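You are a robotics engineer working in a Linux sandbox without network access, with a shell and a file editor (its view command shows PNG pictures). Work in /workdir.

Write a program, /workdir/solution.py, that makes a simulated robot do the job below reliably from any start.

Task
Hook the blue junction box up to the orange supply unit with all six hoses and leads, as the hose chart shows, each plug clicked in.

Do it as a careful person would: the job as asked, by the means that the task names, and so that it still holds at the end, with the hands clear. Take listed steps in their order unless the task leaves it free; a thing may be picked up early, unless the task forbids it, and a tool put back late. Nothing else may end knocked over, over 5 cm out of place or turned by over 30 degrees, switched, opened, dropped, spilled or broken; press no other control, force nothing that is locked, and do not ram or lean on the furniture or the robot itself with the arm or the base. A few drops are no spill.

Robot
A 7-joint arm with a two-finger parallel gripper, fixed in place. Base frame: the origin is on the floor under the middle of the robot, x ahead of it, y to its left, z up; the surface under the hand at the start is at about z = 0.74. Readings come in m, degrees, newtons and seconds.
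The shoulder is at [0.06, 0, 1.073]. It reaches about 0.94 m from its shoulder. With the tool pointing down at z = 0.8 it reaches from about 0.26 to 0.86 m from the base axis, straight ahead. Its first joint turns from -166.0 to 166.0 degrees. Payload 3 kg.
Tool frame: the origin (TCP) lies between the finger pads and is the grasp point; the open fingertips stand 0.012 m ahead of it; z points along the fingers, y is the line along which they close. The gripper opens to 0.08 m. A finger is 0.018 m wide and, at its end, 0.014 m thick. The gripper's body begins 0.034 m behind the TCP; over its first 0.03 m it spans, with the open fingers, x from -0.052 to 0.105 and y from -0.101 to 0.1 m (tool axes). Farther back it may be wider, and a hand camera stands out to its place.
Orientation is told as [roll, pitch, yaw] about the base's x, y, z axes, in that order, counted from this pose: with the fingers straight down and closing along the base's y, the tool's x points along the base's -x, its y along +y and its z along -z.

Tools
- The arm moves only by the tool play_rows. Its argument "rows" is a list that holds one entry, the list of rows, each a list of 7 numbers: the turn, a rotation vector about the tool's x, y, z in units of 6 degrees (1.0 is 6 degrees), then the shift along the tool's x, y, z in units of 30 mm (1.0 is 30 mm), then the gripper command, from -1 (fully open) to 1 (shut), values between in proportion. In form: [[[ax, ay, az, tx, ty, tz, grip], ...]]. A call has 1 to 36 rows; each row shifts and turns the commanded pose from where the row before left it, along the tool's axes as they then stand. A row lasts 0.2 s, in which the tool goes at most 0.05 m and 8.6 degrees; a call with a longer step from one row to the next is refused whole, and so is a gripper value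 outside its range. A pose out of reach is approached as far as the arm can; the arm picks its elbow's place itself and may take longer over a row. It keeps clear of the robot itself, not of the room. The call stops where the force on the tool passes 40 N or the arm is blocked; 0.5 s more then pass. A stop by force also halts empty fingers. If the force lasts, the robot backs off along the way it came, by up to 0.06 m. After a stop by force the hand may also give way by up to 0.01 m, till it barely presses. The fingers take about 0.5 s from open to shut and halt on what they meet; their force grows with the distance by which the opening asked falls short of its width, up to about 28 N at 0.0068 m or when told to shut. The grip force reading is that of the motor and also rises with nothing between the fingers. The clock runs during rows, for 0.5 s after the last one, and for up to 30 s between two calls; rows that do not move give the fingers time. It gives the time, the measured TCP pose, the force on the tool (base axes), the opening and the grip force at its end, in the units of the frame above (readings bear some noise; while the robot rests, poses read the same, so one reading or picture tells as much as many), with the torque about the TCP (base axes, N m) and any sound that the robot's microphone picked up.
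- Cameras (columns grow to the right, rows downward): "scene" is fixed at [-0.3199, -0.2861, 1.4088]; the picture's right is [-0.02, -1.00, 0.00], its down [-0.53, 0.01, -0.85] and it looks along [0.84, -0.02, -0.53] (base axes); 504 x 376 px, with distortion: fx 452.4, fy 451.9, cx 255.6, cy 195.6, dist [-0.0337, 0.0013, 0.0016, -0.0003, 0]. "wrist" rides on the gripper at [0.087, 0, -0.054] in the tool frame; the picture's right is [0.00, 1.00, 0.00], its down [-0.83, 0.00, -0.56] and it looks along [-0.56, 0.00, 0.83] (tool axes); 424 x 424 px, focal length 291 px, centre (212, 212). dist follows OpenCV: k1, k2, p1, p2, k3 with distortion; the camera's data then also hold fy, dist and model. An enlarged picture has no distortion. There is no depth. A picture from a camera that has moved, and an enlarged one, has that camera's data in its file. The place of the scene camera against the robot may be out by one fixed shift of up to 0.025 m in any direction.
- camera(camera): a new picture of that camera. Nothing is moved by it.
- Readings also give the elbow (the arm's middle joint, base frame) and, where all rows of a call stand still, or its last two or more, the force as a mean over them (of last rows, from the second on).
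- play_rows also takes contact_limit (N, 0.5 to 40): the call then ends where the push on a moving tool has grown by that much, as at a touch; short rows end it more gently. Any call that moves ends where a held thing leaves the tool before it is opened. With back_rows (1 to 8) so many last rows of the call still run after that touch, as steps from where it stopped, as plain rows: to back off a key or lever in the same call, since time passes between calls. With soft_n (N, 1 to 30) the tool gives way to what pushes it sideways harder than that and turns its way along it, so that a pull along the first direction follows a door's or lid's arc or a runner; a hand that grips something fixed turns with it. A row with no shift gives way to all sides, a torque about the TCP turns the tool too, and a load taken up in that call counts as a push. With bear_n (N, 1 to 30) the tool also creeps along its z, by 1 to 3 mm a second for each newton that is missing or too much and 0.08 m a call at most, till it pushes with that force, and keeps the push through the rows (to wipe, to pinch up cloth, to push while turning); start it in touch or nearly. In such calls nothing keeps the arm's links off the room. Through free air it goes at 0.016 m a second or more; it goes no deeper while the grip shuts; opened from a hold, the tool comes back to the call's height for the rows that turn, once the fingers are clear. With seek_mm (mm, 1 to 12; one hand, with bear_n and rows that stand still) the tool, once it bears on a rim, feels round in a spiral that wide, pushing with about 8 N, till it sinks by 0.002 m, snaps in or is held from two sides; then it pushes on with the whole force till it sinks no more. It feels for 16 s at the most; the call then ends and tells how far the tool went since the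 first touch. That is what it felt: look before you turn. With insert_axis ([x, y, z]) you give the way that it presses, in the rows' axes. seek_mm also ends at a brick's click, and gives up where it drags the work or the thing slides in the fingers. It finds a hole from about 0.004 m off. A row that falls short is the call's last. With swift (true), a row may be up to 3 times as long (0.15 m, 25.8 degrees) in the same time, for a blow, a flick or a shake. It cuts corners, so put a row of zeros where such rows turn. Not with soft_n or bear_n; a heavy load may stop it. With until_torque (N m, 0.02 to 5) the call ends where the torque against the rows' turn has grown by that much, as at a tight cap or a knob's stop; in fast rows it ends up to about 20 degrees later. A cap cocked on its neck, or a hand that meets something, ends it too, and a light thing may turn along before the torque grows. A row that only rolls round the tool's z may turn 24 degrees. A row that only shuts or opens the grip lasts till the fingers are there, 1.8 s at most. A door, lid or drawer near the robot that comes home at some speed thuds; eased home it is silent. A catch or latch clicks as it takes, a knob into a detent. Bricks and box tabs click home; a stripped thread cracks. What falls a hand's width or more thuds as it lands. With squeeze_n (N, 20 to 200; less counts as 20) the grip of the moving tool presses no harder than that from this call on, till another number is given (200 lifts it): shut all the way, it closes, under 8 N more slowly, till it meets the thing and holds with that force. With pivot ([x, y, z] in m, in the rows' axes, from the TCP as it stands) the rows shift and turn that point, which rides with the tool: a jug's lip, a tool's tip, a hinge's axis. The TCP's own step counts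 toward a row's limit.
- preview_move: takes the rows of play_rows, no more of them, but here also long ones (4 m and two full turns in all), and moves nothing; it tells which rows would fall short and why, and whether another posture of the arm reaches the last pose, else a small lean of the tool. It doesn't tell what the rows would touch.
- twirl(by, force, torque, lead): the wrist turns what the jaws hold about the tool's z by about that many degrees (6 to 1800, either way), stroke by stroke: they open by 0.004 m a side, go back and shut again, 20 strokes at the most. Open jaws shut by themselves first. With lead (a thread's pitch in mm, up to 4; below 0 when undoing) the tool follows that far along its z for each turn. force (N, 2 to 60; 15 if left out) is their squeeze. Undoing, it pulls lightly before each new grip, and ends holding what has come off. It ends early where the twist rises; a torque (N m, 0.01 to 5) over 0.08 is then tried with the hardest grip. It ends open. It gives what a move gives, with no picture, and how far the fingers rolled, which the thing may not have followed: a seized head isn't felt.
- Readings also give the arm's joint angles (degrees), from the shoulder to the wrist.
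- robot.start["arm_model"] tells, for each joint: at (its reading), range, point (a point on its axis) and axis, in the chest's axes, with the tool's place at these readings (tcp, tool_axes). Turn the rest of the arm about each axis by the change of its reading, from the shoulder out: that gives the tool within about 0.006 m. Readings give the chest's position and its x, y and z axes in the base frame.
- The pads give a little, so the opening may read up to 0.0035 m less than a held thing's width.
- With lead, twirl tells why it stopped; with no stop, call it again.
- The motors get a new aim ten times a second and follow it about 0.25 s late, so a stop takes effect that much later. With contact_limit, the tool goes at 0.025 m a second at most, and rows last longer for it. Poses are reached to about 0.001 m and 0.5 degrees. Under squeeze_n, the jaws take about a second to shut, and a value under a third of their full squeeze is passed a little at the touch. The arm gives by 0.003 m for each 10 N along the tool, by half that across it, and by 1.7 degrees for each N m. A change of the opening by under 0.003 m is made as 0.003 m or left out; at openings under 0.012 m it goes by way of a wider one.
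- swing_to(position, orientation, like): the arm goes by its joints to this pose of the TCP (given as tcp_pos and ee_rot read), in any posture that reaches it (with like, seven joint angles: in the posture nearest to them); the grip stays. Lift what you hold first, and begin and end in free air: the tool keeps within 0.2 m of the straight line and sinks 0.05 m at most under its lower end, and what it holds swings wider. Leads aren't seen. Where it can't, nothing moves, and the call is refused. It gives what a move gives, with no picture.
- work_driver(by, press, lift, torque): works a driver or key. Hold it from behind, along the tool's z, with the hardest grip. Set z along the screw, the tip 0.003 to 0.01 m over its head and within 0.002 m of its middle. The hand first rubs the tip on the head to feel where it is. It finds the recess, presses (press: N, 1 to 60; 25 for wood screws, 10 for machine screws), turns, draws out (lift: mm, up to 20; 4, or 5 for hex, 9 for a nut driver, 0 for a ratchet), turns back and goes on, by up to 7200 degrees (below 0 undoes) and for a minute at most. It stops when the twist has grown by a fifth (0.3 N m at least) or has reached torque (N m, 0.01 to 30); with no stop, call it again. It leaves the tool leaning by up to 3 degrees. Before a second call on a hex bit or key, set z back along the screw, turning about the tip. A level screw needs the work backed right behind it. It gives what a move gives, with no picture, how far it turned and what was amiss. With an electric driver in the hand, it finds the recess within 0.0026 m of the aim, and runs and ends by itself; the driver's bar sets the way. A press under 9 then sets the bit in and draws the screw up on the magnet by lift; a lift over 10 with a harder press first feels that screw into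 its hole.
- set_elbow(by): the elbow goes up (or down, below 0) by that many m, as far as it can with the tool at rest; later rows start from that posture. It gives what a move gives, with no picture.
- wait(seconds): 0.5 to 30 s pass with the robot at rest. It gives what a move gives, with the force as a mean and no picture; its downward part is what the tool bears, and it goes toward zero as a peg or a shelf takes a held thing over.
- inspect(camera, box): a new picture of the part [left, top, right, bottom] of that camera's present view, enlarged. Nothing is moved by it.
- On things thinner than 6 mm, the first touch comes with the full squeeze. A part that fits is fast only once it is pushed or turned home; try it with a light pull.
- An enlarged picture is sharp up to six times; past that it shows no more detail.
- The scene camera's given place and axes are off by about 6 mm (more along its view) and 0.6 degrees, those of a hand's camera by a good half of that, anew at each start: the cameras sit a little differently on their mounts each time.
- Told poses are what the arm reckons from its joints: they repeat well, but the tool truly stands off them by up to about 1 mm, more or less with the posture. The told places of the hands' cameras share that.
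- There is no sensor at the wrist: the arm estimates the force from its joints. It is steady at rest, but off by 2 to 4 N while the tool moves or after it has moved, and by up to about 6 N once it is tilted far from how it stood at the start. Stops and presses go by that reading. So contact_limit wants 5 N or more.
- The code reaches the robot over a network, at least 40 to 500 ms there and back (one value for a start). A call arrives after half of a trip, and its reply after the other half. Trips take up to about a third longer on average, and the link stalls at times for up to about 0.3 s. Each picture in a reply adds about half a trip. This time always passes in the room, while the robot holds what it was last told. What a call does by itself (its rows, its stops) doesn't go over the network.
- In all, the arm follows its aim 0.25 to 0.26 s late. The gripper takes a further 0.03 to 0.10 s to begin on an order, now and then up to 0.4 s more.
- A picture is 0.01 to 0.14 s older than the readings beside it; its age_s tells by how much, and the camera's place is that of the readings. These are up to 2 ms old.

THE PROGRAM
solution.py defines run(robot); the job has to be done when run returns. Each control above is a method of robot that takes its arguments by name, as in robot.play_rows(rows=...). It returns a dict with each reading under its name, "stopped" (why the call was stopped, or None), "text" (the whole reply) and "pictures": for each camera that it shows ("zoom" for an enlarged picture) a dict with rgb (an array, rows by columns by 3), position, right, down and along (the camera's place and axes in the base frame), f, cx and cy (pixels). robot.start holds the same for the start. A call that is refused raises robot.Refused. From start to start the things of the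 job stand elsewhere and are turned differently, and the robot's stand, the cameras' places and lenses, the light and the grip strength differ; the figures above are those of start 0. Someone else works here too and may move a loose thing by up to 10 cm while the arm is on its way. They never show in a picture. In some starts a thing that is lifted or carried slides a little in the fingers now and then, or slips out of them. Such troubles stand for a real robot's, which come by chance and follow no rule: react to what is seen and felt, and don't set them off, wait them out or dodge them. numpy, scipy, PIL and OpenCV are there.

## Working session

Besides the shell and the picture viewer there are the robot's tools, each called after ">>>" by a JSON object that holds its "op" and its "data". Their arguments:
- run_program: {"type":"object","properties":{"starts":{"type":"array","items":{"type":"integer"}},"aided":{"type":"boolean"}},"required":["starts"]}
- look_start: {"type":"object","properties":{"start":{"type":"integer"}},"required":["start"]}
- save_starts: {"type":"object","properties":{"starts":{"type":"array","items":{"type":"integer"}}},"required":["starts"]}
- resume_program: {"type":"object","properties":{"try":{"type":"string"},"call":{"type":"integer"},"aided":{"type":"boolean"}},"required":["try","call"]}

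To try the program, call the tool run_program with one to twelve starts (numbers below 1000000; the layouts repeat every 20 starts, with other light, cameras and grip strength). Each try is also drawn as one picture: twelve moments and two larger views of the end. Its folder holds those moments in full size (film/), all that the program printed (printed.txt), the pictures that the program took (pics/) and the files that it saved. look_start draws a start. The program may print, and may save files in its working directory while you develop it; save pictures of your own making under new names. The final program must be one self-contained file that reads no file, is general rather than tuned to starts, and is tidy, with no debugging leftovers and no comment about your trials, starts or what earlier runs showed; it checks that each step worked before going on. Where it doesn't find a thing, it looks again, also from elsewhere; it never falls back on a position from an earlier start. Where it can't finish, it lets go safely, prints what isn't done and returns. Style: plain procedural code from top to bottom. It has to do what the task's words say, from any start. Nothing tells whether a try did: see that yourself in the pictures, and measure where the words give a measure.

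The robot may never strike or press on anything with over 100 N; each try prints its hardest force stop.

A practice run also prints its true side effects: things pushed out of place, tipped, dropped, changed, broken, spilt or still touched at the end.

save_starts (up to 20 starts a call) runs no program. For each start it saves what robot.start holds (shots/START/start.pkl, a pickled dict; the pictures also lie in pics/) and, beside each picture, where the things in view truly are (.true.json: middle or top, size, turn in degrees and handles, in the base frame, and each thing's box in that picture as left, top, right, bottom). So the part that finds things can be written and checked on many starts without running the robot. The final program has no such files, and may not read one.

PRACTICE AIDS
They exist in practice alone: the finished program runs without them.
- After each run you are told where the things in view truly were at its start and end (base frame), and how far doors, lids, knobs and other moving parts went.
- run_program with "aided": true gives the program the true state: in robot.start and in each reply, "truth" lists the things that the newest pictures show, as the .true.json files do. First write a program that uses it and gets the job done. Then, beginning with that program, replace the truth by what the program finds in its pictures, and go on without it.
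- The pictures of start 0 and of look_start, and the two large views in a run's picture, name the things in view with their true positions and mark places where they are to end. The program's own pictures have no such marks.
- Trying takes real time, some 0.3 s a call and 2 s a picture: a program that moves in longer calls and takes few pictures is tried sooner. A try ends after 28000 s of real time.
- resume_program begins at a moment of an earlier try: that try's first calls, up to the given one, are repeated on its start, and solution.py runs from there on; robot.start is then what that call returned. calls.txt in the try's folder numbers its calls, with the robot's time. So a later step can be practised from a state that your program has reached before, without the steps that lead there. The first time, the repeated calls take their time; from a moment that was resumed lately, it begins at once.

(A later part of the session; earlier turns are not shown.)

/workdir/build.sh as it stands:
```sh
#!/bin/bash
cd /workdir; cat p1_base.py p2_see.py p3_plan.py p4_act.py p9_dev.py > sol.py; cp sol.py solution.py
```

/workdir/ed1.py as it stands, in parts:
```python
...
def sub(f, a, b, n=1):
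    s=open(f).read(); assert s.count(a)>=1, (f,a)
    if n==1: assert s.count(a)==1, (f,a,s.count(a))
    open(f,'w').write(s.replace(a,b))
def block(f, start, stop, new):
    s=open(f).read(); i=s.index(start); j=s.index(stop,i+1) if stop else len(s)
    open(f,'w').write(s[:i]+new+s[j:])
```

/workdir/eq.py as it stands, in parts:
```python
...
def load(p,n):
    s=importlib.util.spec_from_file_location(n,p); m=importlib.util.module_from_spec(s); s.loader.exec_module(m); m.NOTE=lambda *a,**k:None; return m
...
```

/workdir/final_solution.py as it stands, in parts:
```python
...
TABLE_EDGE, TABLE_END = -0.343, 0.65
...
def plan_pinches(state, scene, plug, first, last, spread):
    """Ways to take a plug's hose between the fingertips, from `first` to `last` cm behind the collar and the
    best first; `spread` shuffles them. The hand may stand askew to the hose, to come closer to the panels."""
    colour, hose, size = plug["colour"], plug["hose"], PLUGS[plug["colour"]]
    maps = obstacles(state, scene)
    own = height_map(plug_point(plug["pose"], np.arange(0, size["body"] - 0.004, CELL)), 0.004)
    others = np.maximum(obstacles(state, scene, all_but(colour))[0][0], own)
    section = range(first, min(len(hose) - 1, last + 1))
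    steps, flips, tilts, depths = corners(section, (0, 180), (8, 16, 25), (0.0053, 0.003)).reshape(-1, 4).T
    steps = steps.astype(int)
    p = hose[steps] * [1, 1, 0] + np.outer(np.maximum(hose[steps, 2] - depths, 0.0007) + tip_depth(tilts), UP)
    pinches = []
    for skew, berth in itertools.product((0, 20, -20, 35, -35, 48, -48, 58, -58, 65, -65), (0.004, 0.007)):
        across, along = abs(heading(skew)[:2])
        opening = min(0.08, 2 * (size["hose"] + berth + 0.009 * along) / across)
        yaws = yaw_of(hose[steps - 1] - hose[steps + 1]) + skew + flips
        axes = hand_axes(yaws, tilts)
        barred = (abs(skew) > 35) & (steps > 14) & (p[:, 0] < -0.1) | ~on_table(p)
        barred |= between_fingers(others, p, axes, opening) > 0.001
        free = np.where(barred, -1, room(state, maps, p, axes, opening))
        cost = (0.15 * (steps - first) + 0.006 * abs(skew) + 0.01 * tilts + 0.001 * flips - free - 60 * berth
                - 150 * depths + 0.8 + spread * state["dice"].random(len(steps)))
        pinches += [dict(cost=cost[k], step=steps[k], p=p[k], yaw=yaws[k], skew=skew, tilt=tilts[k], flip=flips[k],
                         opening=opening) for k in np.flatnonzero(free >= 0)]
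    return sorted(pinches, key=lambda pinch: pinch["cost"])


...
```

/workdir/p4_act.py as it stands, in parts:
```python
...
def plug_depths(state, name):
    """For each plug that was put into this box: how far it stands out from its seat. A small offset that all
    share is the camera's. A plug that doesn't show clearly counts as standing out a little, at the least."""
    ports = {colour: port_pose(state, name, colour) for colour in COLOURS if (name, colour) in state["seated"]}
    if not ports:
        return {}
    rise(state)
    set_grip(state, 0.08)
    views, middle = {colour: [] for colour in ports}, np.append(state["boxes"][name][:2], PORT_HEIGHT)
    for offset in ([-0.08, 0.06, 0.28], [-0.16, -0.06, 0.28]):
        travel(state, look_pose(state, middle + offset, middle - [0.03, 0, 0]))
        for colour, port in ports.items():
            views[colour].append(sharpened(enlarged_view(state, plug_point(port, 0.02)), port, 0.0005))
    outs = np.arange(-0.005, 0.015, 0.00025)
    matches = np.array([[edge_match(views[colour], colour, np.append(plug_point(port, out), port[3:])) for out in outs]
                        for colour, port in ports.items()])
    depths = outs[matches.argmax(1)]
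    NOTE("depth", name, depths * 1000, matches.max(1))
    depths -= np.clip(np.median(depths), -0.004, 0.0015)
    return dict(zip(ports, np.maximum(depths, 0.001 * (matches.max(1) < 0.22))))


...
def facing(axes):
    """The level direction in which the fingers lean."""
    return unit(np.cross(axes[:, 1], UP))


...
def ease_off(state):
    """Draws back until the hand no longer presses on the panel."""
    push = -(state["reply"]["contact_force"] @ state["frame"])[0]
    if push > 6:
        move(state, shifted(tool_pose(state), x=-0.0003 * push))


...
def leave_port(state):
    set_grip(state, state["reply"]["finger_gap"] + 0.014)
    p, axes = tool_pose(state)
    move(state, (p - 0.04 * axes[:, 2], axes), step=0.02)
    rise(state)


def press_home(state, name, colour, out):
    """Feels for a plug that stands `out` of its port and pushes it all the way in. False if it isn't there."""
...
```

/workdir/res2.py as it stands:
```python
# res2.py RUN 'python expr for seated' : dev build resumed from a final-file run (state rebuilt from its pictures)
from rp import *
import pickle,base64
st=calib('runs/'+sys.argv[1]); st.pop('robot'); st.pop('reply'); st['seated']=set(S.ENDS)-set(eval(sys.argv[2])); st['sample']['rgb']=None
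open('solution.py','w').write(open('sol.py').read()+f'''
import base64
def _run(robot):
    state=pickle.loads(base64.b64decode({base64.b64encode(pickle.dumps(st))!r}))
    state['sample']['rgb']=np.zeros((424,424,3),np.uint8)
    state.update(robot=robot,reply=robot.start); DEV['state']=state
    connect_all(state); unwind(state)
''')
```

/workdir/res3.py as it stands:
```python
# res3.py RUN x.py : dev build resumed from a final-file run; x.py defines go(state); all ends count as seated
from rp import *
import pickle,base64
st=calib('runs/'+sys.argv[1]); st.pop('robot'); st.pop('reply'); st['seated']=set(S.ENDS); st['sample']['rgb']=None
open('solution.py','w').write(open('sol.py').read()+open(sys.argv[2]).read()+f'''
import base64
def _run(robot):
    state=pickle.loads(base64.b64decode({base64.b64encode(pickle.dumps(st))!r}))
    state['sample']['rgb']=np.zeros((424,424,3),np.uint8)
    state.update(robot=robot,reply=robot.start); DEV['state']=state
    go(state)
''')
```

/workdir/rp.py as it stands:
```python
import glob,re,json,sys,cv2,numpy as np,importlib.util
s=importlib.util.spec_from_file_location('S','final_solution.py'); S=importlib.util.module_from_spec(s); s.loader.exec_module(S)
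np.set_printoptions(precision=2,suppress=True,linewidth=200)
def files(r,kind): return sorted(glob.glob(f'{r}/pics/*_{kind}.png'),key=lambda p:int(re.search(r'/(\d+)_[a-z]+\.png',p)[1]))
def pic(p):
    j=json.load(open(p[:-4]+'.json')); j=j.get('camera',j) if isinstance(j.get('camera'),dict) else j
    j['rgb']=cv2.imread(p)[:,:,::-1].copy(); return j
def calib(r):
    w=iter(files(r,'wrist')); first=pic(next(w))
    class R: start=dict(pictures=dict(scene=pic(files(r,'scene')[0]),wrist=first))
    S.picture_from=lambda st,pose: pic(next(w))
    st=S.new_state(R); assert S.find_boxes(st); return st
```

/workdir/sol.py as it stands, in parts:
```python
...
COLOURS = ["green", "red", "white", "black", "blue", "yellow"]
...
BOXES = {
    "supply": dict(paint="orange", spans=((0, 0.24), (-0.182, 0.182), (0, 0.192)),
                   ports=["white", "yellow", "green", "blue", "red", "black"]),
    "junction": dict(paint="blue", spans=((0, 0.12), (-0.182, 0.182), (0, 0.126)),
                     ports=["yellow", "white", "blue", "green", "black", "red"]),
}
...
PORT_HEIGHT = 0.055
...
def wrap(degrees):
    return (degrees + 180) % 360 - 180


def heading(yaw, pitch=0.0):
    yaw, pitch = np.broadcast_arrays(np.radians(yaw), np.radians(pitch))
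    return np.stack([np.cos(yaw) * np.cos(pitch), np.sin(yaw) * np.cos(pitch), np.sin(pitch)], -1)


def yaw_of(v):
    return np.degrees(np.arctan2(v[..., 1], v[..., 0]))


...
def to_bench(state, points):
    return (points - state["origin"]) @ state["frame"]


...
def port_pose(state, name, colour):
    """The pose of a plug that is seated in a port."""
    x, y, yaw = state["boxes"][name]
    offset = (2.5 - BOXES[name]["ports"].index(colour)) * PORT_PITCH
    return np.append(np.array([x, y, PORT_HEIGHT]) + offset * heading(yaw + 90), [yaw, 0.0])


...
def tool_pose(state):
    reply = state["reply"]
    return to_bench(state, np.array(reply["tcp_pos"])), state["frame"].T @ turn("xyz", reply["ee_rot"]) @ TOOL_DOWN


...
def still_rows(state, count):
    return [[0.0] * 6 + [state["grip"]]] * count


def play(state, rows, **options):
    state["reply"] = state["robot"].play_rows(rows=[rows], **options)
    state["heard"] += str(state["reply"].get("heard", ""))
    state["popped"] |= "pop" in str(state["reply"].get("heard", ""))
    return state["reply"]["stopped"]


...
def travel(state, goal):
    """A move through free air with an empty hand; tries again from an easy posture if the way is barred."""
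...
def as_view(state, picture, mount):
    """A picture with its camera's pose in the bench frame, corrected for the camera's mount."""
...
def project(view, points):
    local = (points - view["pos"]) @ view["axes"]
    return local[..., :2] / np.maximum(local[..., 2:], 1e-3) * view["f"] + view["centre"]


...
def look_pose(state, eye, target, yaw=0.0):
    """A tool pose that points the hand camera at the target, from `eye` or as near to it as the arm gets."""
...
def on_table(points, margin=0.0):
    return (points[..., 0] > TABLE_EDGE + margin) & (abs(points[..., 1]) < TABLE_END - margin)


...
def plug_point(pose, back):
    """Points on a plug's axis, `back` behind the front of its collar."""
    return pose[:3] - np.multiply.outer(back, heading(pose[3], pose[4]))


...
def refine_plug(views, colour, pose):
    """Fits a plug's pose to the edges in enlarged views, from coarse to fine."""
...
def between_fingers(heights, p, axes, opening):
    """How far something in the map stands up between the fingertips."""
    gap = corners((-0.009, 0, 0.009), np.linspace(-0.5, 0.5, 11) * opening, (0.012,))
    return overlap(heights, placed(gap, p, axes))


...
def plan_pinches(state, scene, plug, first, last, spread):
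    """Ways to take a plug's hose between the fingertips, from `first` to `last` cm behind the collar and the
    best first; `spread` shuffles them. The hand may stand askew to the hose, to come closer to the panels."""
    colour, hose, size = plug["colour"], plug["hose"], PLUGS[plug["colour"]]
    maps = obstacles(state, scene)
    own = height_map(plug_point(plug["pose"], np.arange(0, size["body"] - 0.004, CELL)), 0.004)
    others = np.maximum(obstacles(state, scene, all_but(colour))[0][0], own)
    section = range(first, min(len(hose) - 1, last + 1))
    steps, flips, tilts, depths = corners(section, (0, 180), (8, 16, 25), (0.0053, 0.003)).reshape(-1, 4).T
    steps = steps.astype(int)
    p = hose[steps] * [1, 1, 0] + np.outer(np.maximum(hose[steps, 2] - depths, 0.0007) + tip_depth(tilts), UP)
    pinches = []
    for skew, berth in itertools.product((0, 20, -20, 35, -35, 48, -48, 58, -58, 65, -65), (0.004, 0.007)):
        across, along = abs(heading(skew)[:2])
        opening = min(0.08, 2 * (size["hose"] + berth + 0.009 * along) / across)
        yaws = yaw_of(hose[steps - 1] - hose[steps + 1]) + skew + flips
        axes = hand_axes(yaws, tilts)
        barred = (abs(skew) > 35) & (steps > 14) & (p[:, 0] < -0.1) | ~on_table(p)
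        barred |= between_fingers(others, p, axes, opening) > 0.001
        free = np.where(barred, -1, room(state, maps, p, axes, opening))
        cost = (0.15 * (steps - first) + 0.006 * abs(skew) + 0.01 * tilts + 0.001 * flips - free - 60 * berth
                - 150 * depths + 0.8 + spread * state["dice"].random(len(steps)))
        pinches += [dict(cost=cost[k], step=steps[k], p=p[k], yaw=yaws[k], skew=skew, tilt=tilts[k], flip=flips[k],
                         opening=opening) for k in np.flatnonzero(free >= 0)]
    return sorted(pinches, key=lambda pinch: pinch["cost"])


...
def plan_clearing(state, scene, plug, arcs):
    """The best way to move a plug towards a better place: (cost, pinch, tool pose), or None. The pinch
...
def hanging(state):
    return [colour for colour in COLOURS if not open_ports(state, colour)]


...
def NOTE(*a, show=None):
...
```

>>> {"op": "resume_program", "data": {"try": "032_start259", "call": 671, "aided": true}}

```text
start 259: the program ran to its end; ended at 1599 s after 61 calls; force stops 0; side effects: none; picture: runs/035_start259/film.png
truly, at the start (base frame, m): white air hose middle [0.563, 0.2, 0.744]; white plug middle [0.563, 0.491, 0.748], turned 0.0 degrees; white plug middle [0.563, -0.091, 0.748], turned 0.0 degrees; yellow gas hose middle [0.423, 0.163, 0.744]; yellow plug middle [0.44, 0.454, 0.748], turned -3.0 degrees; yellow plug middle [0.406, -0.127, 0.748], turned -3.0 degrees; green control lead middle [0.669, 0.155, 0.744]; green plug middle [0.681, 0.447, 0.75], turned -2.0 degrees; green plug middle [0.656, -0.137, 0.75], turned -2.0 degrees; blue water hose middle [0.469, 0.246, 0.744]; blue plug middle [0.471, 0.538, 0.748], turned 0.0 degrees; blue plug middle [0.469, -0.045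, 0.748], turned 0.0 degrees; red water hose middle [0.618, 0.251, 0.744]; red plug middle [0.63, 0.542, 0.748], turned -2.0 degrees; red plug middle [0.606, -0.041, 0.748], turned -2.0 degrees; black welding lead middle [0.515, 0.2, 0.745]
truly, at the end (base frame, m): white air hose middle [0.602, 0.315, 0.776]; white plug middle [0.696, 0.535, 0.795], turned -88.0 degrees; white plug middle [0.696, 0.09, 0.795], turned 89.0 degrees; yellow gas hose middle [0.566, 0.311, 0.769]; yellow plug middle [0.696, 0.479, 0.795], turned -89.0 degrees; yellow plug middle [0.696, 0.145, 0.795], turned 90.0 degrees; green control lead middle [0.602, 0.199, 0.771]; green plug middle [0.693, 0.423, 0.795], turned -88.0 degrees; green plug middle [0.693, -0.023, 0.795], turned 90.0 degrees; blue water hose middle [0.566, 0.2, 0.771]; blue plug middle [0.696, 0.367, 0.795], turned -89.0 degrees; blue plug middle [0.696, 0.033, 0.795], turned 91.0 degrees; red water hose middle [0.603, 0.089, 0.775]; red plug middle [0.696, 0.311, 0.795], turned -88.0 degrees; red plug middle [0.696, -0.134, 0.795], turned 90.0 degrees; black welding lead middle [0.558, 0.087, 0.765]
before [-23.2  -1.8  -0.7] {'centre': [0.692, 0.422, 0.794], 'yaw': -82.0, 'tilt': 93}
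pressed [-22.2  -1.8  -0.7] {'centre': [0.693, 0.422, 0.794], 'yaw': -85.0, 'tilt': 92}
30 s [-22.2  -1.8  -0.7] {'centre': [0.693, 0.422, 0.794], 'yaw': -85.0, 'tilt': 92}
wiggled [-22.2  -0.8   0.3] {'centre': [0.693, 0.423, 0.795], 'yaw': -89.0, 'tilt': 90}
90 s [-22.2  -0.8   0.3] {'centre': [0.693, 0.423, 0.795], 'yaw': -89.0, 'tilt': 90}
reseated [-22.2  -0.8   0.3] {'centre': [0.693, 0.423, 0.795], 'yaw': -88.0, 'tilt': 91}
90 s [-22.2  -0.8   0.3] {'centre': [0.693, 0.423, 0.795], 'yaw': -88.0, 'tilt': 91}
real 132 steps 0 {}
```

```bash
cd /workdir && cp final_solution.py solution.py
```

```text
(no output)
```

```bash
cd /workdir
cat > ry.py <<'E'
from rp import *
from multiprocessing import Pool
import itertools
def one(r):
    st=calib(r); z=files(r,'zoom')[-48:]; txt=''
    best={}
    for f in z:
        v=S.as_view(st,pic(f),st['mount']); mid=np.array(v['rgb'].shape[1::-1])/2
        d={e:np.linalg.norm(S.project(v,S.plug_point(S.port_pose(st,*e),0.02))-mid) for e in S.ENDS}
        e=min(d,key=d.get)
        if d[e]<120: best.setdefault(e,[]).append(v)
    for name in S.BOXES:
        txt+=f'{r[-3:]} {name[:3]} '
        for c in S.COLOURS:
            if len(best.get((name,c),[]))<2: txt+=c[:3]+' ------------- '; continue
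            port=S.port_pose(st,name,c); vs=best[name,c][-2:]
            p,q=S.refine_plug(vs,c,port); d=p-port
            txt+='%s %4.1f y%2.0f p%2.0f | '%(c[:2],-d[0]*1e3,d[3],d[4])
        txt+='\n'
    return txt
print(''.join(Pool(4).map(one,sorted(sum((glob.glob(f'runs/{a}_*') for a in sys.argv[1:]),[])))))
E
python3 ry.py 031 032; grep -n "def plan_pinches" -A 27 p3_plan.py | head -3; cat ed1.py; ls runs/030_start100 | head -5; ls -d runs/*/ | awk -F_ '{print $1}' | uniq -c | tail -22 | tr '\n' ' '
```

```text
240 sup gr  0.1 y 2 p-2 | re  0.1 y 1 p-3 | wh -0.0 y 3 p-2 | bl  0.1 y-0 p-2 | bl  0.0 y 0 p-3 | ye -0.1 y 2 p-3 | 
240 jun gr -0.1 y-1 p-3 | re  0.1 y-3 p-3 | wh  0.0 y-0 p-3 | bl  0.2 y-1 p-3 | bl -0.1 y 0 p-3 | ye  0.3 y 1 p-4 | 
241 sup gr  0.4 y 1 p-3 | re  0.3 y 1 p-2 | wh  0.4 y 3 p-3 | bl -0.2 y 1 p 2 | bl  0.3 y 0 p-2 | ye  0.4 y 1 p-3 | 
241 jun gr  1.2 y-1 p-3 | re  1.4 y-3 p-3 | wh  0.9 y 1 p-4 | bl  1.4 y-1 p-4 | bl  0.9 y 0 p-4 | ye  0.7 y 1 p-3 | 
242 sup gr -0.2 y 1 p-2 | re -0.1 y-0 p-4 | wh -0.1 y 2 p-1 | bl  0.1 y-1 p-3 | bl -0.1 y 0 p-2 | ye -0.2 y 2 p-3 | 
242 jun gr  0.1 y-1 p-3 | re -0.3 y-2 p-3 | wh  0.0 y 0 p-3 | bl -0.1 y-1 p-3 | bl -0.1 y 1 p-4 | ye  0.3 y 2 p-4 | 
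243 sup gr -0.1 y 1 p-3 | re  0.1 y 1 p-3 | wh -0.4 y 3 p-2 | bl  0.2 y-0 p-1 | bl  0.0 y 0 p-3 | ye -0.2 y 2 p-3 | 
243 jun gr -0.3 y-1 p-3 | re -0.5 y-2 p-3 | wh -0.3 y 0 p-3 | bl -0.2 y-1 p-3 | bl -0.4 y 0 p-3 | ye -0.3 y 0 p-2 | 
244 sup gr -0.4 y 1 p-3 | re -0.3 y 0 p-3 | wh -0.3 y 3 p-2 | bl -0.2 y-1 p-3 | bl -0.4 y-0 p-3 | ye -0.3 y 2 p-3 | 
244 jun gr -0.8 y-1 p-3 | re -1.1 y-2 p-3 | wh -1.0 y-0 p-2 | bl -0.7 y-1 p-3 | bl -1.0 y 0 p-3 | ye -0.7 y 2 p-4 | 
245 sup gr -0.9 y 1 p-3 | re -0.4 y 1 p-2 | wh -0.6 y 3 p-2 | bl -0.2 y-1 p-3 | bl -0.5 y-0 p-3 | ye -0.8 y 1 p-4 | 
245 jun gr -0.1 y-2 p-2 | re -0.2 y-3 p-3 | wh -0.4 y 0 p-3 | bl  0.0 y-1 p-3 | bl -0.3 y 1 p-3 | ye -0.1 y 2 p-4 | 
246 sup gr -0.6 y 2 p-4 | re -0.9 y 1 p-3 | wh -0.9 y 3 p-2 | bl -0.9 y-1 p-3 | bl -0.7 y 0 p-4 | ye -0.9 y 2 p-3 | 
246 jun gr -1.5 y-1 p-3 | re -1.6 y-3 p-2 | wh -1.6 y 1 p-3 | bl -1.5 y-1 p-3 | bl -1.6 y 0 p-3 | ye -0.7 y 1 p-4 | 
247 sup gr  0.9 y 1 p-2 | re  0.7 y 1 p-2 | wh  0.7 y 3 p-3 | bl  0.7 y-1 p-3 | bl  0.6 y 0 p-2 | ye  0.8 y 3 p-3 | 
247 jun gr  0.3 y-0 p-3 | re  0.7 y-3 p-3 | wh  0.3 y-0 p-3 | bl  0.6 y-1 p-4 | bl  0.4 y 1 p-3 | ye  0.6 y 2 p-4 | 
248 sup gr -0.1 y 1 p-3 | re -0.2 y 0 p-3 | wh  0.2 y 4 p-5 | bl -0.2 y-1 p-2 | bl -0.1 y-0 p-3 | ye -0.2 y 2 p-4 | 
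248 jun gr -0.8 y-1 p-2 | re -1.1 y-1 p-2 | wh -0.8 y-1 p-2 | bl -0.8 y-1 p-2 | bl -0.9 y 0 p-2 | ye -0.6 y 0 p-3 | 
249 sup gr -0.7 y 2 p-1 | re -0.6 y 1 p-3 | wh -1.3 y 2 p-2 | bl -0.4 y-0 p-2 | bl -0.7 y-0 p-3 | ye -1.1 y 2 p-3 | 
249 jun gr -0.3 y-1 p-3 | re -0.2 y-3 p-2 | wh -0.5 y 0 p-3 | bl -0.0 y-1 p-3 | bl -0.4 y-0 p-3 | ye -0.3 y 1 p-4 | 
250 sup gr -0.2 y 1 p-3 | re -0.2 y 1 p-2 | wh -0.3 y 2 p-3 | bl -0.3 y-1 p-2 | bl -0.1 y-1 p-2 | ye -0.1 y 2 p-4 | 
250 jun gr  0.9 y-2 p-1 | re  0.7 y-2 p-3 | wh  0.4 y 0 p-3 | bl  0.6 y-1 p-3 | bl  0.3 y 0 p-3 | ye  0.4 y 0 p-2 | 
251 sup gr -0.1 y 1 p-3 | re -0.1 y 0 p-2 | wh -0.1 y 3 p-2 | bl  0.1 y-1 p-3 | bl -0.1 y-0 p-3 | ye -0.3 y 2 p-4 | 
251 jun gr -0.7 y-0 p-3 | re -0.6 y-2 p-3 | wh -0.9 y 0 p-3 | bl -0.4 y-1 p-3 | bl -0.7 y-0 p-3 | ye -0.4 y 2 p-4 | 
252 sup gr  0.4 y 3 p-1 | re  0.0 y 1 p-1 | wh -0.4 y 3 p-2 | bl  0.3 y-1 p-3 | bl -0.0 y 0 p-2 | ye -0.1 y 1 p-2 | 
252 jun gr  0.2 y-1 p-3 | re  0.3 y-3 p-2 | wh  0.4 y-0 p-3 | bl  0.5 y-1 p-3 | bl  0.3 y 1 p-3 | ye  0.2 y 2 p-2 | 
253 sup gr -0.4 y 1 p-3 | re -0.6 y 0 p-3 | wh -0.2 y 5 p-5 | bl -0.9 y-0 p-0 | bl -0.6 y-0 p-4 | ye -0.4 y 1 p-4 | 
253 jun gr -0.7 y-1 p-3 | re -0.8 y-2 p-3 | wh -0.8 y 1 p-4 | bl -0.4 y-1 p-3 | bl -0.7 y 1 p-3 | ye -0.5 y 2 p-4 | 
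254 sup gr -0.2 y 1 p-0 | re -0.4 y 0 p-2 | wh -0.6 y 2 p-2 | bl -0.2 y-1 p-2 | bl -0.4 y-0 p-2 | ye -0.6 y 2 p-3 | 
254 jun gr  1.5 y-3 p-2 | re  1.1 y-2 p-2 | wh  0.5 y-0 p-2 | bl  1.0 y-1 p-2 | bl  0.7 y 0 p-3 | ye  0.7 y 1 p-3 | 
255 sup gr -0.3 y 1 p-3 | re -0.4 y 0 p-3 | wh -0.5 y 3 p-2 | bl -0.4 y-1 p-2 | bl -0.2 y-0 p-2 | ye -0.4 y 1 p-3 | 
255 jun gr -0.5 y-0 p-3 | re -0.2 y-3 p-2 | wh -0.7 y-0 p-3 | bl -0.2 y-1 p-3 | bl -0.5 y 0 p-3 | ye -0.5 y 1 p-3 | 
256 sup gr -0.2 y 2 p-2 | re -0.3 y 1 p-2 | wh -0.0 y 3 p-2 | bl -0.1 y-0 p-1 | bl  0.0 y-0 p-4 | ye  0.9 y 2 p-3 | 
256 jun gr -0.6 y-1 p-1 | re -0.8 y-2 p-2 | wh -1.0 y 1 p-3 | bl -0.6 y-1 p-2 | bl -1.0 y-0 p-2 | ye -0.4 y 1 p-4 | 
257 sup gr -0.0 y 1 p-3 | re -0.1 y 0 p-3 | wh  0.5 y 3 p-1 | bl -0.1 y-1 p-2 | bl  0.1 y 0 p-3 | ye  0.2 y 2 p-3 | 
257 jun gr  1.1 y-1 p-3 | re  1.1 y-3 p-3 | wh  0.9 y 1 p-4 | bl  1.4 y-1 p-3 | bl  0.9 y 1 p-3 | ye  1.1 y 2 p-5 | 
258 sup gr  1.0 y 1 p-0 | re  0.4 y 1 p-1 | wh  0.7 y 2 p-1 | bl  0.8 y 1 p 3 | bl  0.2 y-0 p-1 | yel ------------- 
258 jun gr  0.7 y-1 p-3 | re  1.0 y-2 p-4 | wh  0.7 y-1 p-3 | bl  0.9 y-1 p-3 | bl  0.4 y 0 p-3 | yel ------------- 
259 sup gr -1.0 y 2 p-1 | re -1.1 y 0 p-1 | wh -1.7 y 2 p-2 | bl -0.8 y-1 p-2 | bl -0.9 y 0 p-3 | ye -1.4 y 2 p-4 | 
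259 jun gr -0.1 y-1 p-3 | re  0.1 y-3 p-2 | wh -0.3 y-1 p-2 | bl  0.2 y-1 p-3 | bl -0.2 y-0 p-3 | ye -0.4 y 1 p-4 | 

138:def plan_pinches(state, scene, plug, first, last, spread):
139-    """Ways to take a plug's hose between the fingertips, from `first` to `last` cm behind the collar and the
140-    best first; `spread` shuffles them. The hand may stand askew to the hose, to come closer to the panels."""
import re
def sub(f, a, b, n=1):
    s=open(f).read(); assert s.count(a)>=1, (f,a)
    if n==1: assert s.count(a)==1, (f,a,s.count(a))
    open(f,'w').write(s.replace(a,b))
def block(f, start, stop, new):
    s=open(f).read(); i=s.index(start); j=s.index(stop,i+1) if stop else len(s)
    open(f,'w').write(s[:i]+new+s[j:])
calls.txt
film
film.png
log.pkl
notes.txt
      8 runs/014      12 runs/015       2 runs/016      12 runs/017       1 runs/018       1 runs/019      12 runs/020       1 runs/021       3 runs/022       1 runs/023       1 runs/024       1 runs/025      12 runs/026       1 runs/027      12 runs/028       1 runs/029      12 runs/030      12 runs/031       8 runs/032       1 runs/033       1 runs/034       1 runs/035 
```

```bash
cd /workdir && python3 - <<'E'
from ed1 import *
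sub('p3_plan.py','''def plan_pinches(state, scene, plug, first, last, spread):''','''def swings_out(points, yaws, skew, lever):
    """Fingers that close askew swing the hose round to their own line. Tells where this would sweep
    its point `lever` ahead of the pinch outwards near the table's edge, with whatever lies there."""
    before, *swung = (points + lever[:, None] * heading(yaws + share * skew) for share in (0, 0.5, 1))
    return np.any([(after[:, 0] < before[:, 0] - 0.005) & ~on_table(after, 0.08) for after in swung], 0)


def plan_pinches(state, scene, plug, first, last, spread):''')
sub('p3_plan.py','''    pinches = []
    for skew, berth''','''    ways = yaw_of(hose[steps - 1] - hose[steps + 1])
    levers = np.minimum(0.01 * steps + size["pin"], 0.14), np.full(len(steps), -0.05)
    pinches = []
    for skew, berth''')
sub('p3_plan.py','''        yaws = yaw_of(hose[steps - 1] - hose[steps + 1]) + skew + flips
''','''        yaws = ways + skew + flips
''')
sub('p3_plan.py','''        barred |= between_fingers(others, p, axes, opening) > 0.001
''','''        barred |= between_fingers(others, p, axes, opening) > 0.001
        barred |= np.any([swings_out(p, ways, skew, lever) for lever in levers], 0)
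''')
E
./build.sh; cp final_solution.py solution.py
cat > sw.py <<'E'
import glob,pickle,re,sys,numpy as np,copy
import sol as N, importlib.util
s=importlib.util.spec_from_file_location('O','old/final_031.py'); O=importlib.util.module_from_spec(s); s.loader.exec_module(O)
from multiprocessing import Pool
N.NOTE=lambda *a,**k:None
def one(a):
    r,k,colour,name=a
    d=pickle.load(open(f'{r}/scene{k:02d}.pkl','rb')); st,sc=d['state'],d['scene']; st.setdefault('stuck',False)
    out=[]
    for plug in [p for p in sc['plugs'] if p['end']==(name,colour)]:
        res=[]
        for M in (O,N):
            st['dice']=np.random.default_rng(1)
            res.append(M.plan_clearing(st,sc,plug,M.hanging(st)))
        f=lambda q:None if q is None else 'rake' if q[1] is None else 'c%.2f st%d sk%d x%.3f'%(q[0],q[1]['step'],q[1]['skew'],q[1]['p'][0])
        out.append((r[5:],k,colour,f(res[0]),f(res[1])))
    return out
if __name__=='__main__':
    jobs=[]
    for r in sorted(glob.glob('runs/030_*')+glob.glob('runs/020_*')):
        k=0
        for l in open(r+'/notes.txt'):
            if l.startswith('--- step'): k=int(l.split()[2])
            w=l.split()
            if w and w[0] in('shift','pull'): jobs.append((r,k,w[1],l))
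    print(len(jobs),jobs[0])
    jobs=[(r,k,c,'supply' if 'supply' in l else 'junction') for r,k,c,l in jobs]
    R=sum(Pool(4).map(one,jobs),[])
    ch=[x for x in R if x[3]!=x[4]]
    print(len(R),len(ch)); [print(x) for x in ch]
E
timeout 550 python3 sw.py
```

```text
345 ('runs/020_start133', 1, 'red', '  shift red [ -0.104  -0.331   0.009 269.449   0.   ] cost=-0.865 step=7 p=[-0.102 -0.261  0.016] yaw=51.37 skew=-35 tilt=16 flip=180 opening=0.03702 to [-0.182 -0.291  0.016] [ -0.208  -0.356   0.009 249.359  -0.   ]\n')
282 9
('020_start145', 19, 'white', 'c0.35 st13 sk-65 x-0.195', None)
('030_start107', 18, 'white', 'c0.19 st8 sk35 x-0.167', 'c0.26 st12 sk65 x-0.174')
('030_start107', 21, 'white', 'c0.61 st14 sk-65 x-0.272', 'c0.31 st14 sk0 x-0.272')
('030_start107', 34, 'yellow', 'c0.14 st7 sk-65 x-0.286', 'c0.18 st10 sk0 x-0.283')
('030_start107', 35, 'yellow', 'c0.13 st7 sk20 x-0.294', 'c0.16 st7 sk0 x-0.294')
('030_start107', 37, 'yellow', 'c0.19 st13 sk58 x-0.256', 'c0.25 st14 sk0 x-0.259')
('030_start109', 27, 'red', 'c0.16 st13 sk-65 x-0.200', None)
('030_start114', 2, 'red', 'c-0.01 st8 sk-58 x-0.172', 'c0.03 st7 sk0 x-0.175')
('030_start117', 12, 'red', 'c0.14 st14 sk-35 x-0.214', 'c0.14 st14 sk0 x-0.214')
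```

```bash
cd /workdir && python3 -c "
import cv2,numpy as np
rows=[np.hstack([cv2.resize(cv2.imread(f'runs/{r}/top{k+j:02d}.png'),None,fx=0.65,fy=0.65,interpolation=cv2.INTER_AREA) for j in (0,1)]) for r,k in (('020_start145',19),('030_start109',27),('030_start107',21))]
cv2.imwrite('v/m.png',np.vstack(rows))"; grep -A3 "step 19 " runs/020_start145/notes.txt | cut -c1-220;  grep -A3 "step 27 " runs/030_start109/notes.txt | cut -c1-220; grep -A3 "step 21 " runs/030_start107/notes.txt | cut -c1-220
```

```text
--- step 19 call 515 t 1088.2 plugs 7 seated 5
  hose white whij:0.9 blus:0.7
  plans junction white 13:0.34
  shift white [ -0.217  -0.112   0.015 264.641   9.747] cost=1.423 step=13 p=[-0.195  0.015  0.015] yaw=17.78 skew=-65 tilt=25 flip=180 opening=0.08 to [-0.227 -0.045  0.017] [ -0.265  -0.168   0.009 257.148  -0.   ]
--- step 27 call 746 t 1546.5 plugs 8 seated 4
  hose red blas:0.6
  plans junction red 13:0.92 13:0.20
  shift red [ -0.221  -0.263   0.009 264.213   0.   ] cost=1.45 step=13 p=[-0.2   -0.136  0.015] yaw=9.316 skew=-65 tilt=16 flip=180 opening=0.08 to [-0.184 -0.181  0.016]
--- step 21 call 563 t 1127.2 plugs 9 seated 3
  hose white reds:0.9 redj:0.6 blas:0.7 blus:0.3
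  plans junction white 14:0.61 14:0.31 15:1.02 15:1.13
  shift white [ -0.271  -0.14    0.015 273.519   9.783] cost=0.7132 step=14 p=[-0.272 -0.003  0.018] yaw=71.85 skew=0 tilt=8 flip=180 opening=0.02 to [-0.214 -0.018  0.015]
```

View /workdir/v/m.png

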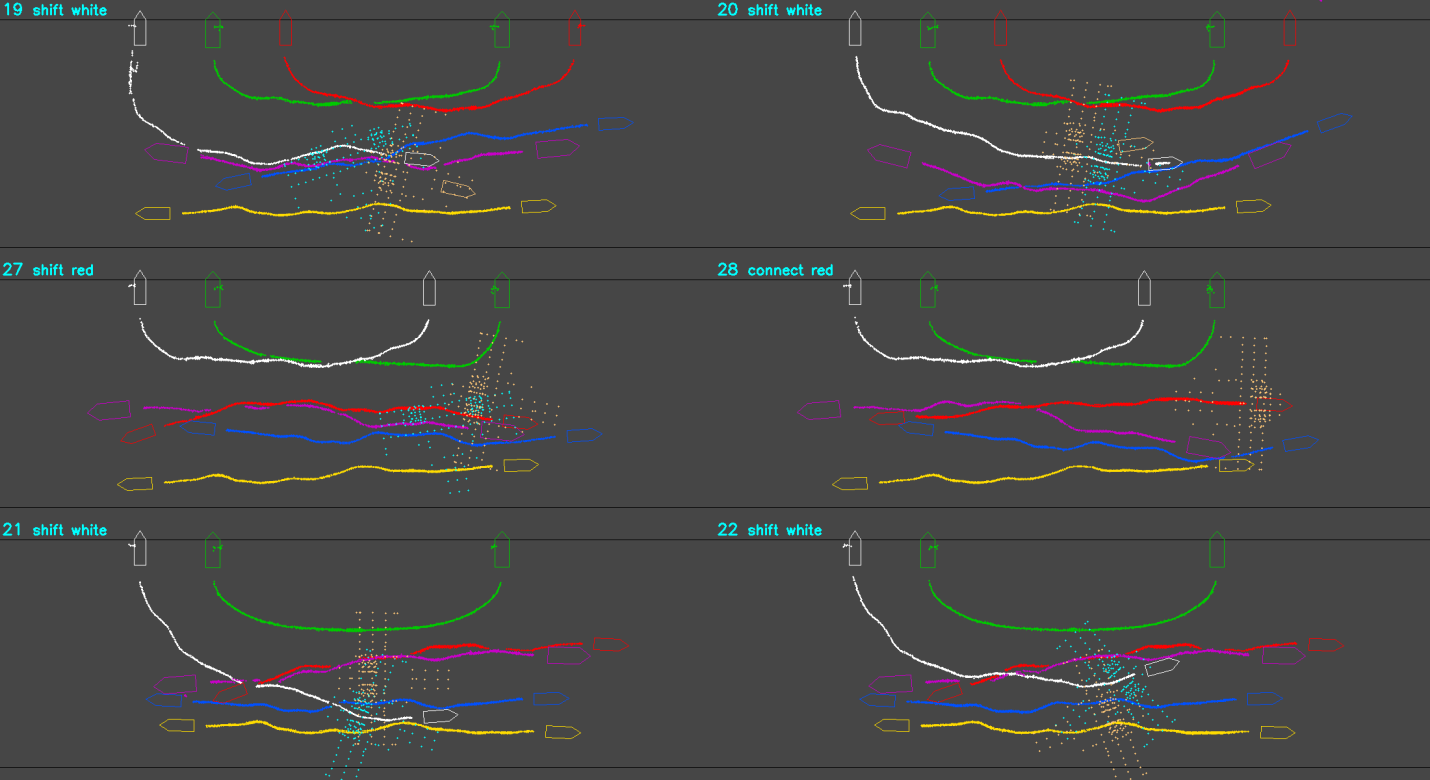

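```bash
cd /workdir && python3 - <<'E'
from ed1 import *
block('p3_plan.py','def swings_out(','def plan_pinches(','''def swing_out(points, yaws, skew, lever):
    """Fingers that close askew swing the hose round to their own line, and with it whatever lies beside it.
    Tells how far this takes its point `lever` ahead of the pinch out into the strip along the table's edge."""
    before, *swung = (points[:, 0] + lever * heading(yaws + share * skew)[:, 0] for share in (0, 0.5, 1))
    outermost = np.min(swung, 0)
    return np.maximum(TABLE_EDGE + 0.08 - outermost, 0) * (outermost < before - 0.005)


''')
sub('p3_plan.py','''levers = np.minimum(0.01 * steps + size["pin"], 0.14), np.full(len(steps), -0.05)''','''levers = np.minimum(0.01 * steps + size["pin"], 0.11), -0.05''')
sub('p3_plan.py','''        barred = (abs(skew) > 35) & (steps > 14) & (p[:, 0] < -0.1) | ~on_table(p)
        barred |= between_fingers(others, p, axes, opening) > 0.001
        barred |= np.any([swings_out(p, ways, skew, lever) for lever in levers], 0)
''','''        swing = np.max([swing_out(p, ways, skew, lever) for lever in levers], 0)
        barred = (abs(skew) > 35) & (steps > 14) & (p[:, 0] < -0.1) | ~on_table(p) | (swing > 0.045)
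        barred |= between_fingers(others, p, axes, opening) > 0.001
''')
sub('p3_plan.py','''- 150 * depths + 0.8 + spread''','''- 150 * depths + 80 * swing + 0.8 + spread''')
E
grep -n "def seat" -A 42 p4_act.py; ./build.sh; cp final_solution.py solution.py; timeout 550 python3 sw.py
```

```text
202:def seat(state, pose):
203-    """Pushes the held plug into its port, where the tool would be at `pose`. True if it clicked home."""
204-    def short():
205-        return (pose[0] - tool_pose(state)[0]) @ inward
206-
207-    inward = facing(pose[1])
208-    state["heard"] = ""
209-    move(state, (pose[0] + 0.004 * inward, pose[1]), step=0.002, contact_limit=8)
210-    NOTE("touch", short(), state["reply"]["contact_force"], state["reply"]["finger_gap"], state["heard"])
211-    for again in (False, True):
212-        if "snap" not in state["heard"] and (again or short() > LATCH_REACH):
213-            play(state, still_rows(state, 10), bear_n=26, seek_mm=7, insert_axis=(pose[1].T @ inward).tolist())
214-            NOTE("seek", (tool_pose(state)[0] - pose[0]) * 1000, state["reply"]["contact_force"], state["heard"])
215-        if "snap" not in state["heard"] and short() < LATCH_REACH:
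216-            move(state, (tool_pose(state)[0] + (short() + 0.010) * inward, pose[1]), step=0.0012, contact_limit=26)
217-            NOTE("push", (tool_pose(state)[0] - pose[0]) * 1000, state["reply"]["contact_force"], state["heard"])
218-    ease_off(state)
219-    return "snap" in state["heard"]
220-
221-
222-def leave_port(state):
223-    set_grip(state, state["reply"]["finger_gap"] + 0.014)
224-    p, axes = tool_pose(state)
225-    move(state, (p - 0.04 * axes[:, 2], axes), step=0.02)
226-    rise(state)
227-
228-
229-def press_home(state, name, colour, out):
230-    """Feels for a plug that stands `out` of its port and pushes it all the way in. False if it isn't there."""
231-    pose, radius = holding(colour, port_pose(state, name, colour), 0), PLUGS[colour]["radius"]
232-    found = reach_down(state, shifted(pose, x=-out), 2 * radius + 0.012) < 0.004 and set_grip(state, 0) > radius
233-    if found:
234-        move(state, shifted(pose, x=0.012), step=0.0012, contact_limit=30)
235-        NOTE("press", (tool_pose(state)[0] - pose[0]) * 1000, state["reply"]["contact_force"], state["reply"]["stopped"])
236-        ease_off(state)
237-        if tool_pose(state)[0][0] < pose[0][0] - 0.004:
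238-            seat(state, pose)
239-    leave_port(state)
240-    return found
241-
242-
243-def connect(state, plug, opening, floor):
244-    """Takes a plug by its body and clicks it into its port."""
345 ('runs/020_start133', 1, 'red', '  shift red [ -0.104  -0.331   0.009 269.449   0.   ] cost=-0.865 step=7 p=[-0.102 -0.261  0.016] yaw=51.37 skew=-35 tilt=16 flip=180 opening=0.03702 to [-0.182 -0.291  0.016] [ -0.208  -0.356   0.009 249.359  -0.   ]\n')
282 8
('020_start145', 19, 'white', 'c0.35 st13 sk-65 x-0.195', 'c0.64 st13 sk-65 x-0.195')
('030_start107', 21, 'white', 'c0.61 st14 sk-65 x-0.272', 'c0.46 st13 sk20 x-0.274')
('030_start107', 34, 'yellow', 'c0.14 st7 sk-65 x-0.286', 'c0.18 st10 sk0 x-0.283')
('030_start107', 35, 'yellow', 'c0.13 st7 sk20 x-0.294', 'c0.14 st7 sk0 x-0.294')
('030_start107', 37, 'yellow', 'c0.19 st13 sk58 x-0.256', 'c0.25 st14 sk0 x-0.259')
('030_start109', 27, 'red', 'c0.16 st13 sk-65 x-0.200', 'c0.54 st14 sk-65 x-0.198')
('030_start114', 2, 'red', 'c-0.01 st8 sk-58 x-0.172', 'c0.01 st8 sk-58 x-0.172')
('030_start117', 12, 'red', 'c0.14 st14 sk-35 x-0.214', 'c0.14 st14 sk0 x-0.214')
```

```bash
cd /workdir && python3 - <<'E'
from ed1 import *
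sub('p4_act.py','''def seat(state, pose):''','''def feel_in(state, axes):
    """Presses the held plug towards the panel and feels round until it sinks in or is held all round."""
    play(state, still_rows(state, 10), bear_n=26, seek_mm=7, insert_axis=(axes.T @ facing(axes)).tolist())


def seat(state, pose):''')
sub('p4_act.py','''            play(state, still_rows(state, 10), bear_n=26, seek_mm=7, insert_axis=(pose[1].T @ inward).tolist())
''','''            feel_in(state, pose[1])
''')
sub('p4_act.py','''"""Feels for a plug that stands `out` of its port and pushes it all the way in. False if it isn't there."""''','''"""Takes a plug that stands `out` of its port and works it all the way in and straight. False if it isn't there."""''')
sub('p4_act.py','''            seat(state, pose)
    leave_port(state)
    return found''','''            seat(state, pose)
        feel_in(state, pose[1])
        NOTE("wiggle", (tool_pose(state)[0] - pose[0]) * 1000, state["reply"]["contact_force"], state["reply"]["stopped"])
        ease_off(state)
    leave_port(state)
    return found''')
E
./build.sh
cat > x9.py <<'E'

def tell(state, tag):
    txt = tag
    for name in BOXES:
        middle = np.append(state["boxes"][name][:2], PORT_HEIGHT)
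        travel(state, look_pose(state, middle + [-0.16, -0.06, 0.28], middle - [0.03, 0, 0]))
        truth = state["robot"].camera(camera="wrist").get("truth", [])
        for colour in COLOURS:
            port = port_pose(state, name, colour)
            for t in truth:
                p = to_bench(state, np.array(t.get("centre", [0, 0, 0])))
                if t["name"] == colour + " plug" and abs(p[1] - port[1]) < 0.03:
                    txt += " %s%s:%d/%d" % (name[0], colour[:3], t["tilt"], wrap(2 * (t["yaw"] + 90 - yaw_of(state["frame"][:, 0]))) / 2)
    print(txt)
def go(state):
    tell(state, "before")
    for name, colour in WHICH:
        press_home(state, name, colour, 0.0005)
    tell(state, "after ")
'''
E
sed -i '$d' x9.py; (cat x9.py; echo 'WHICH = ENDS') > x9a.py; python3 res3.py 032_start259 x9a.py
```

```text
(no output)
```

>>> {"op": "resume_program", "data": {"try": "032_start259", "call": 671, "aided": true}}

```text
start 259: the program ran to its end; ended at 1651 s after 146 calls; force stops 0; side effects: none; picture: runs/036_start259/film.png
truly, at the start (base frame, m): white air hose middle [0.563, 0.2, 0.744]; white plug middle [0.563, 0.491, 0.748], turned 0.0 degrees; white plug middle [0.563, -0.091, 0.748], turned 0.0 degrees; yellow gas hose middle [0.423, 0.163, 0.744]; yellow plug middle [0.44, 0.454, 0.748], turned -3.0 degrees; yellow plug middle [0.406, -0.127, 0.748], turned -3.0 degrees; green control lead middle [0.669, 0.155, 0.744]; green plug middle [0.681, 0.447, 0.75], turned -2.0 degrees; green plug middle [0.656, -0.137, 0.75], turned -2.0 degrees; blue water hose middle [0.469, 0.246, 0.744]; blue plug middle [0.471, 0.538, 0.748], turned 0.0 degrees; blue plug middle [0.469, -0.045, 0.748], turned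 0.0 degrees; red water hose middle [0.618, 0.251, 0.744]; red plug middle [0.63, 0.542, 0.748], turned -2.0 degrees; red plug middle [0.606, -0.041, 0.748], turned -2.0 degrees; black welding lead middle [0.515, 0.2, 0.745]
truly, at the end (base frame, m): white air hose middle [0.602, 0.314, 0.776]; white plug middle [0.696, 0.534, 0.795], turned -88.0 degrees; white plug middle [0.696, 0.09, 0.795], turned 89.0 degrees; yellow gas hose middle [0.566, 0.31, 0.768]; yellow plug middle [0.696, 0.478, 0.795], turned -88.0 degrees; yellow plug middle [0.696, 0.145, 0.795], turned 89.0 degrees; green control lead middle [0.601, 0.199, 0.771]; green plug middle [0.693, 0.423, 0.795], turned -89.0 degrees; green plug middle [0.693, -0.022, 0.795], turned 89.0 degrees; blue water hose middle [0.566, 0.2, 0.771]; blue plug middle [0.696, 0.367, 0.795], turned -88.0 degrees; blue plug middle [0.696, 0.033, 0.795], turned 90.0 degrees; red water hose middle [0.602, 0.089, 0.774]; red plug middle [0.696, 0.31, 0.795], turned -86.0 degrees; red plug middle [0.696, -0.134, 0.795], turned 89.0 degrees; black welding lead middle [0.558, 0.088, 0.765]
before sgre:93/7 sred:90/0 swhi:90/0 sblu:90/0 syel:90/0 jgre:90/0 jred:90/-1 jwhi:90/-1 jblu:90/0 jyel:90/0
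after  sgre:90/0 sred:91/3 swhi:90/1 sblu:91/1 syel:90/1 jgre:90/-1 jred:90/-1 jwhi:90/-1 jblu:90/0 jyel:90/-1
real 328 steps 0 {}
```

```bash
cd /workdir && cut -c1-130 runs/036_start259/notes.txt | grep -v press | head -16; (cat x9.py; echo 'WHICH = [(n, "green") for n in BOXES]') > x9b.py; python3 res3.py 032_start254 x9b.py; tail -1 runs/032_start254/calls.txt
```

```text
  down [-0.542 -0.175 -0.754] [-1.5, 0.8, -0.2] 0.0344
  wiggle [-0.342 -0.076  1.446] [-9.9, -1.9, -1.6] None
  down [-0.101 -0.082  0.046] [-0.1, 0.3, -0.4] 0.0304
  wiggle [-0.201 -0.382  1.546] [-0.7, 0.2, -0.6] stopped in row 10: it sank and bears again, or is held from two sides; the comma
  down [-0.056  0.718 -0.154] [-0.4, 0.6, -0.4] 0.0296
  wiggle [-0.457 -0.682  0.846] [-2.8, 0.2, 0.1] stopped in row 10: it sank and bears again, or is held from two sides; the comman
  down [0.275 0.329 0.346] [-0.8, 0.3, 0.8] 0.0368
  wiggle [0.575 0.829 1.346] [-2.1, 0.1, 0.3] stopped in row 10: it sank and bears again, or is held from two sides; the commanded
  down [-0.04   0.118  0.346] [-0.9, 2.5, 0.5] 0.0304
  wiggle [-0.339  0.218  1.146] [-11.8, -0.9, -2.7] None
  down [-0.817  0.418  0.046] [0.2, 0.8, -0.1] 0.0296
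  wiggle [-1.118 -1.182  0.646] [-3.0, 0.6, -0.5] stopped in row 10: it sank and bears again, or is held from two sides; the comma
  down [ 0.286 -0.074  0.246] [0.6, -0.8, 0.6] 0.0336
  wiggle [-0.014  0.126  1.046] [-8.0, 3.1, -2.9] None
  down [-0.484 -0.275 -1.154] [-1.0, 0.7, -0.8] 0.0296
  wiggle [-0.483  0.924  0.846] [-10.8, -4.4, -5.0] None
710 1359.9 s swing_to
```

>>> {"op": "resume_program", "data": {"try": "032_start254", "call": 710, "aided": true}}

```text
start 254: the program ran to its end; ended at 1436 s after 31 calls; force stops 1, the hardest at 40 N; side effects: none; picture: runs/037_start254/film.png
truly, at the start (base frame, m): white air hose middle [0.563, 0.2, 0.744]; white plug middle [0.563, 0.491, 0.748], turned 0.0 degrees; white plug middle [0.563, -0.091, 0.748], turned 0.0 degrees; yellow gas hose middle [0.421, 0.093, 0.744]; yellow plug middle [0.408, 0.383, 0.748], turned 2.0 degrees; yellow plug middle [0.433, -0.198, 0.748], turned 2.0 degrees; green control lead middle [0.664, 0.186, 0.744]; green plug middle [0.661, 0.479, 0.75], turned 0.0 degrees; green plug middle [0.666, -0.105, 0.75], turned 0.0 degrees; blue water hose middle [0.468, 0.2, 0.744]; blue plug middle [0.469, 0.492, 0.748], turned 0.0 degrees; blue plug middle [0.469, -0.091, 0.748], turned 0.0 degrees; red water hose middle [0.612, 0.144, 0.744]; red plug middle [0.604, 0.436, 0.748], turned 2.0 degrees; red plug middle [0.619, -0.147, 0.748], turned 2.0 degrees; black welding lead middle [0.515, 0.2, 0.745]
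truly, at the end (base frame, m): white air hose middle [0.602, 0.314, 0.777]; white plug middle [0.696, 0.535, 0.795], turned -88.0 degrees; white plug middle [0.696, 0.09, 0.795], turned 90.0 degrees; yellow gas hose middle [0.565, 0.31, 0.771]; yellow plug middle [0.696, 0.479, 0.795], turned -89.0 degrees; yellow plug middle [0.696, 0.145, 0.795], turned 90.0 degrees; green control lead middle [0.599, 0.198, 0.769]; green plug middle [0.692, 0.422, 0.795], turned -86.0 degrees; green plug middle [0.693, -0.022, 0.795], turned 90.0 degrees; blue water hose middle [0.565, 0.199, 0.773]; blue plug middle [0.696, 0.367, 0.795], turned -88.0 degrees; blue plug middle [0.696, 0.033, 0.795], turned 90.0 degrees; red water hose middle [0.602, 0.089, 0.776]; red plug middle [0.696, 0.311, 0.795], turned -88.0 degrees; red plug middle [0.696, -0.134, 0.795], turned 90.0 degrees; black welding lead middle [0.559, 0.088, 0.769]
before sgre:92/5 sred:90/0 swhi:90/1 sblu:91/1 syel:90/0 jgre:90/-1 jred:90/0 jwhi:90/0 jblu:90/0 jyel:90/0
after  sgre:91/3 sred:90/1 swhi:90/1 sblu:91/1 syel:90/0 jgre:90/0 jred:90/0 jwhi:90/0 jblu:90/0 jyel:90/0
real 62 steps 0 {}
```

```bash
cd /workdir && cp final_solution.py solution.py
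```

```text
(no output)
```

```bash
cd /workdir && grep -n "A plug that doesn't show clearly\|matches.max" p4_act.py && python3 - <<'E'
from ed1 import *
sub('p4_act.py',"""share is the camera's. A plug that doesn't show clearly counts as standing out a little, at the least.""","""share is the camera's. A plug that doesn't show as a straight one counts as standing out a little, at the least.""")
sub('p4_act.py','''    return dict(zip(ports, np.maximum(depths, 0.001 * (matches.max(1) < 0.22))))''','''    doubtful = matches.max(1) < [0.22 if colour == "white" else 0.32 for colour in ports]
    return dict(zip(ports, np.maximum(depths, 0.001 * doubtful)))''')
E
./build.sh; python3 res2.py 032_start258 "[(n,c) for n in S.BOXES for c in ('black','blue','yellow')]"
```

```text
80:    share is the camera's. A plug that doesn't show clearly counts as standing out a little, at the least."""
95:    NOTE("depth", name, depths * 1000, matches.max(1))
97:    return dict(zip(ports, np.maximum(depths, 0.001 * (matches.max(1) < 0.22))))
```

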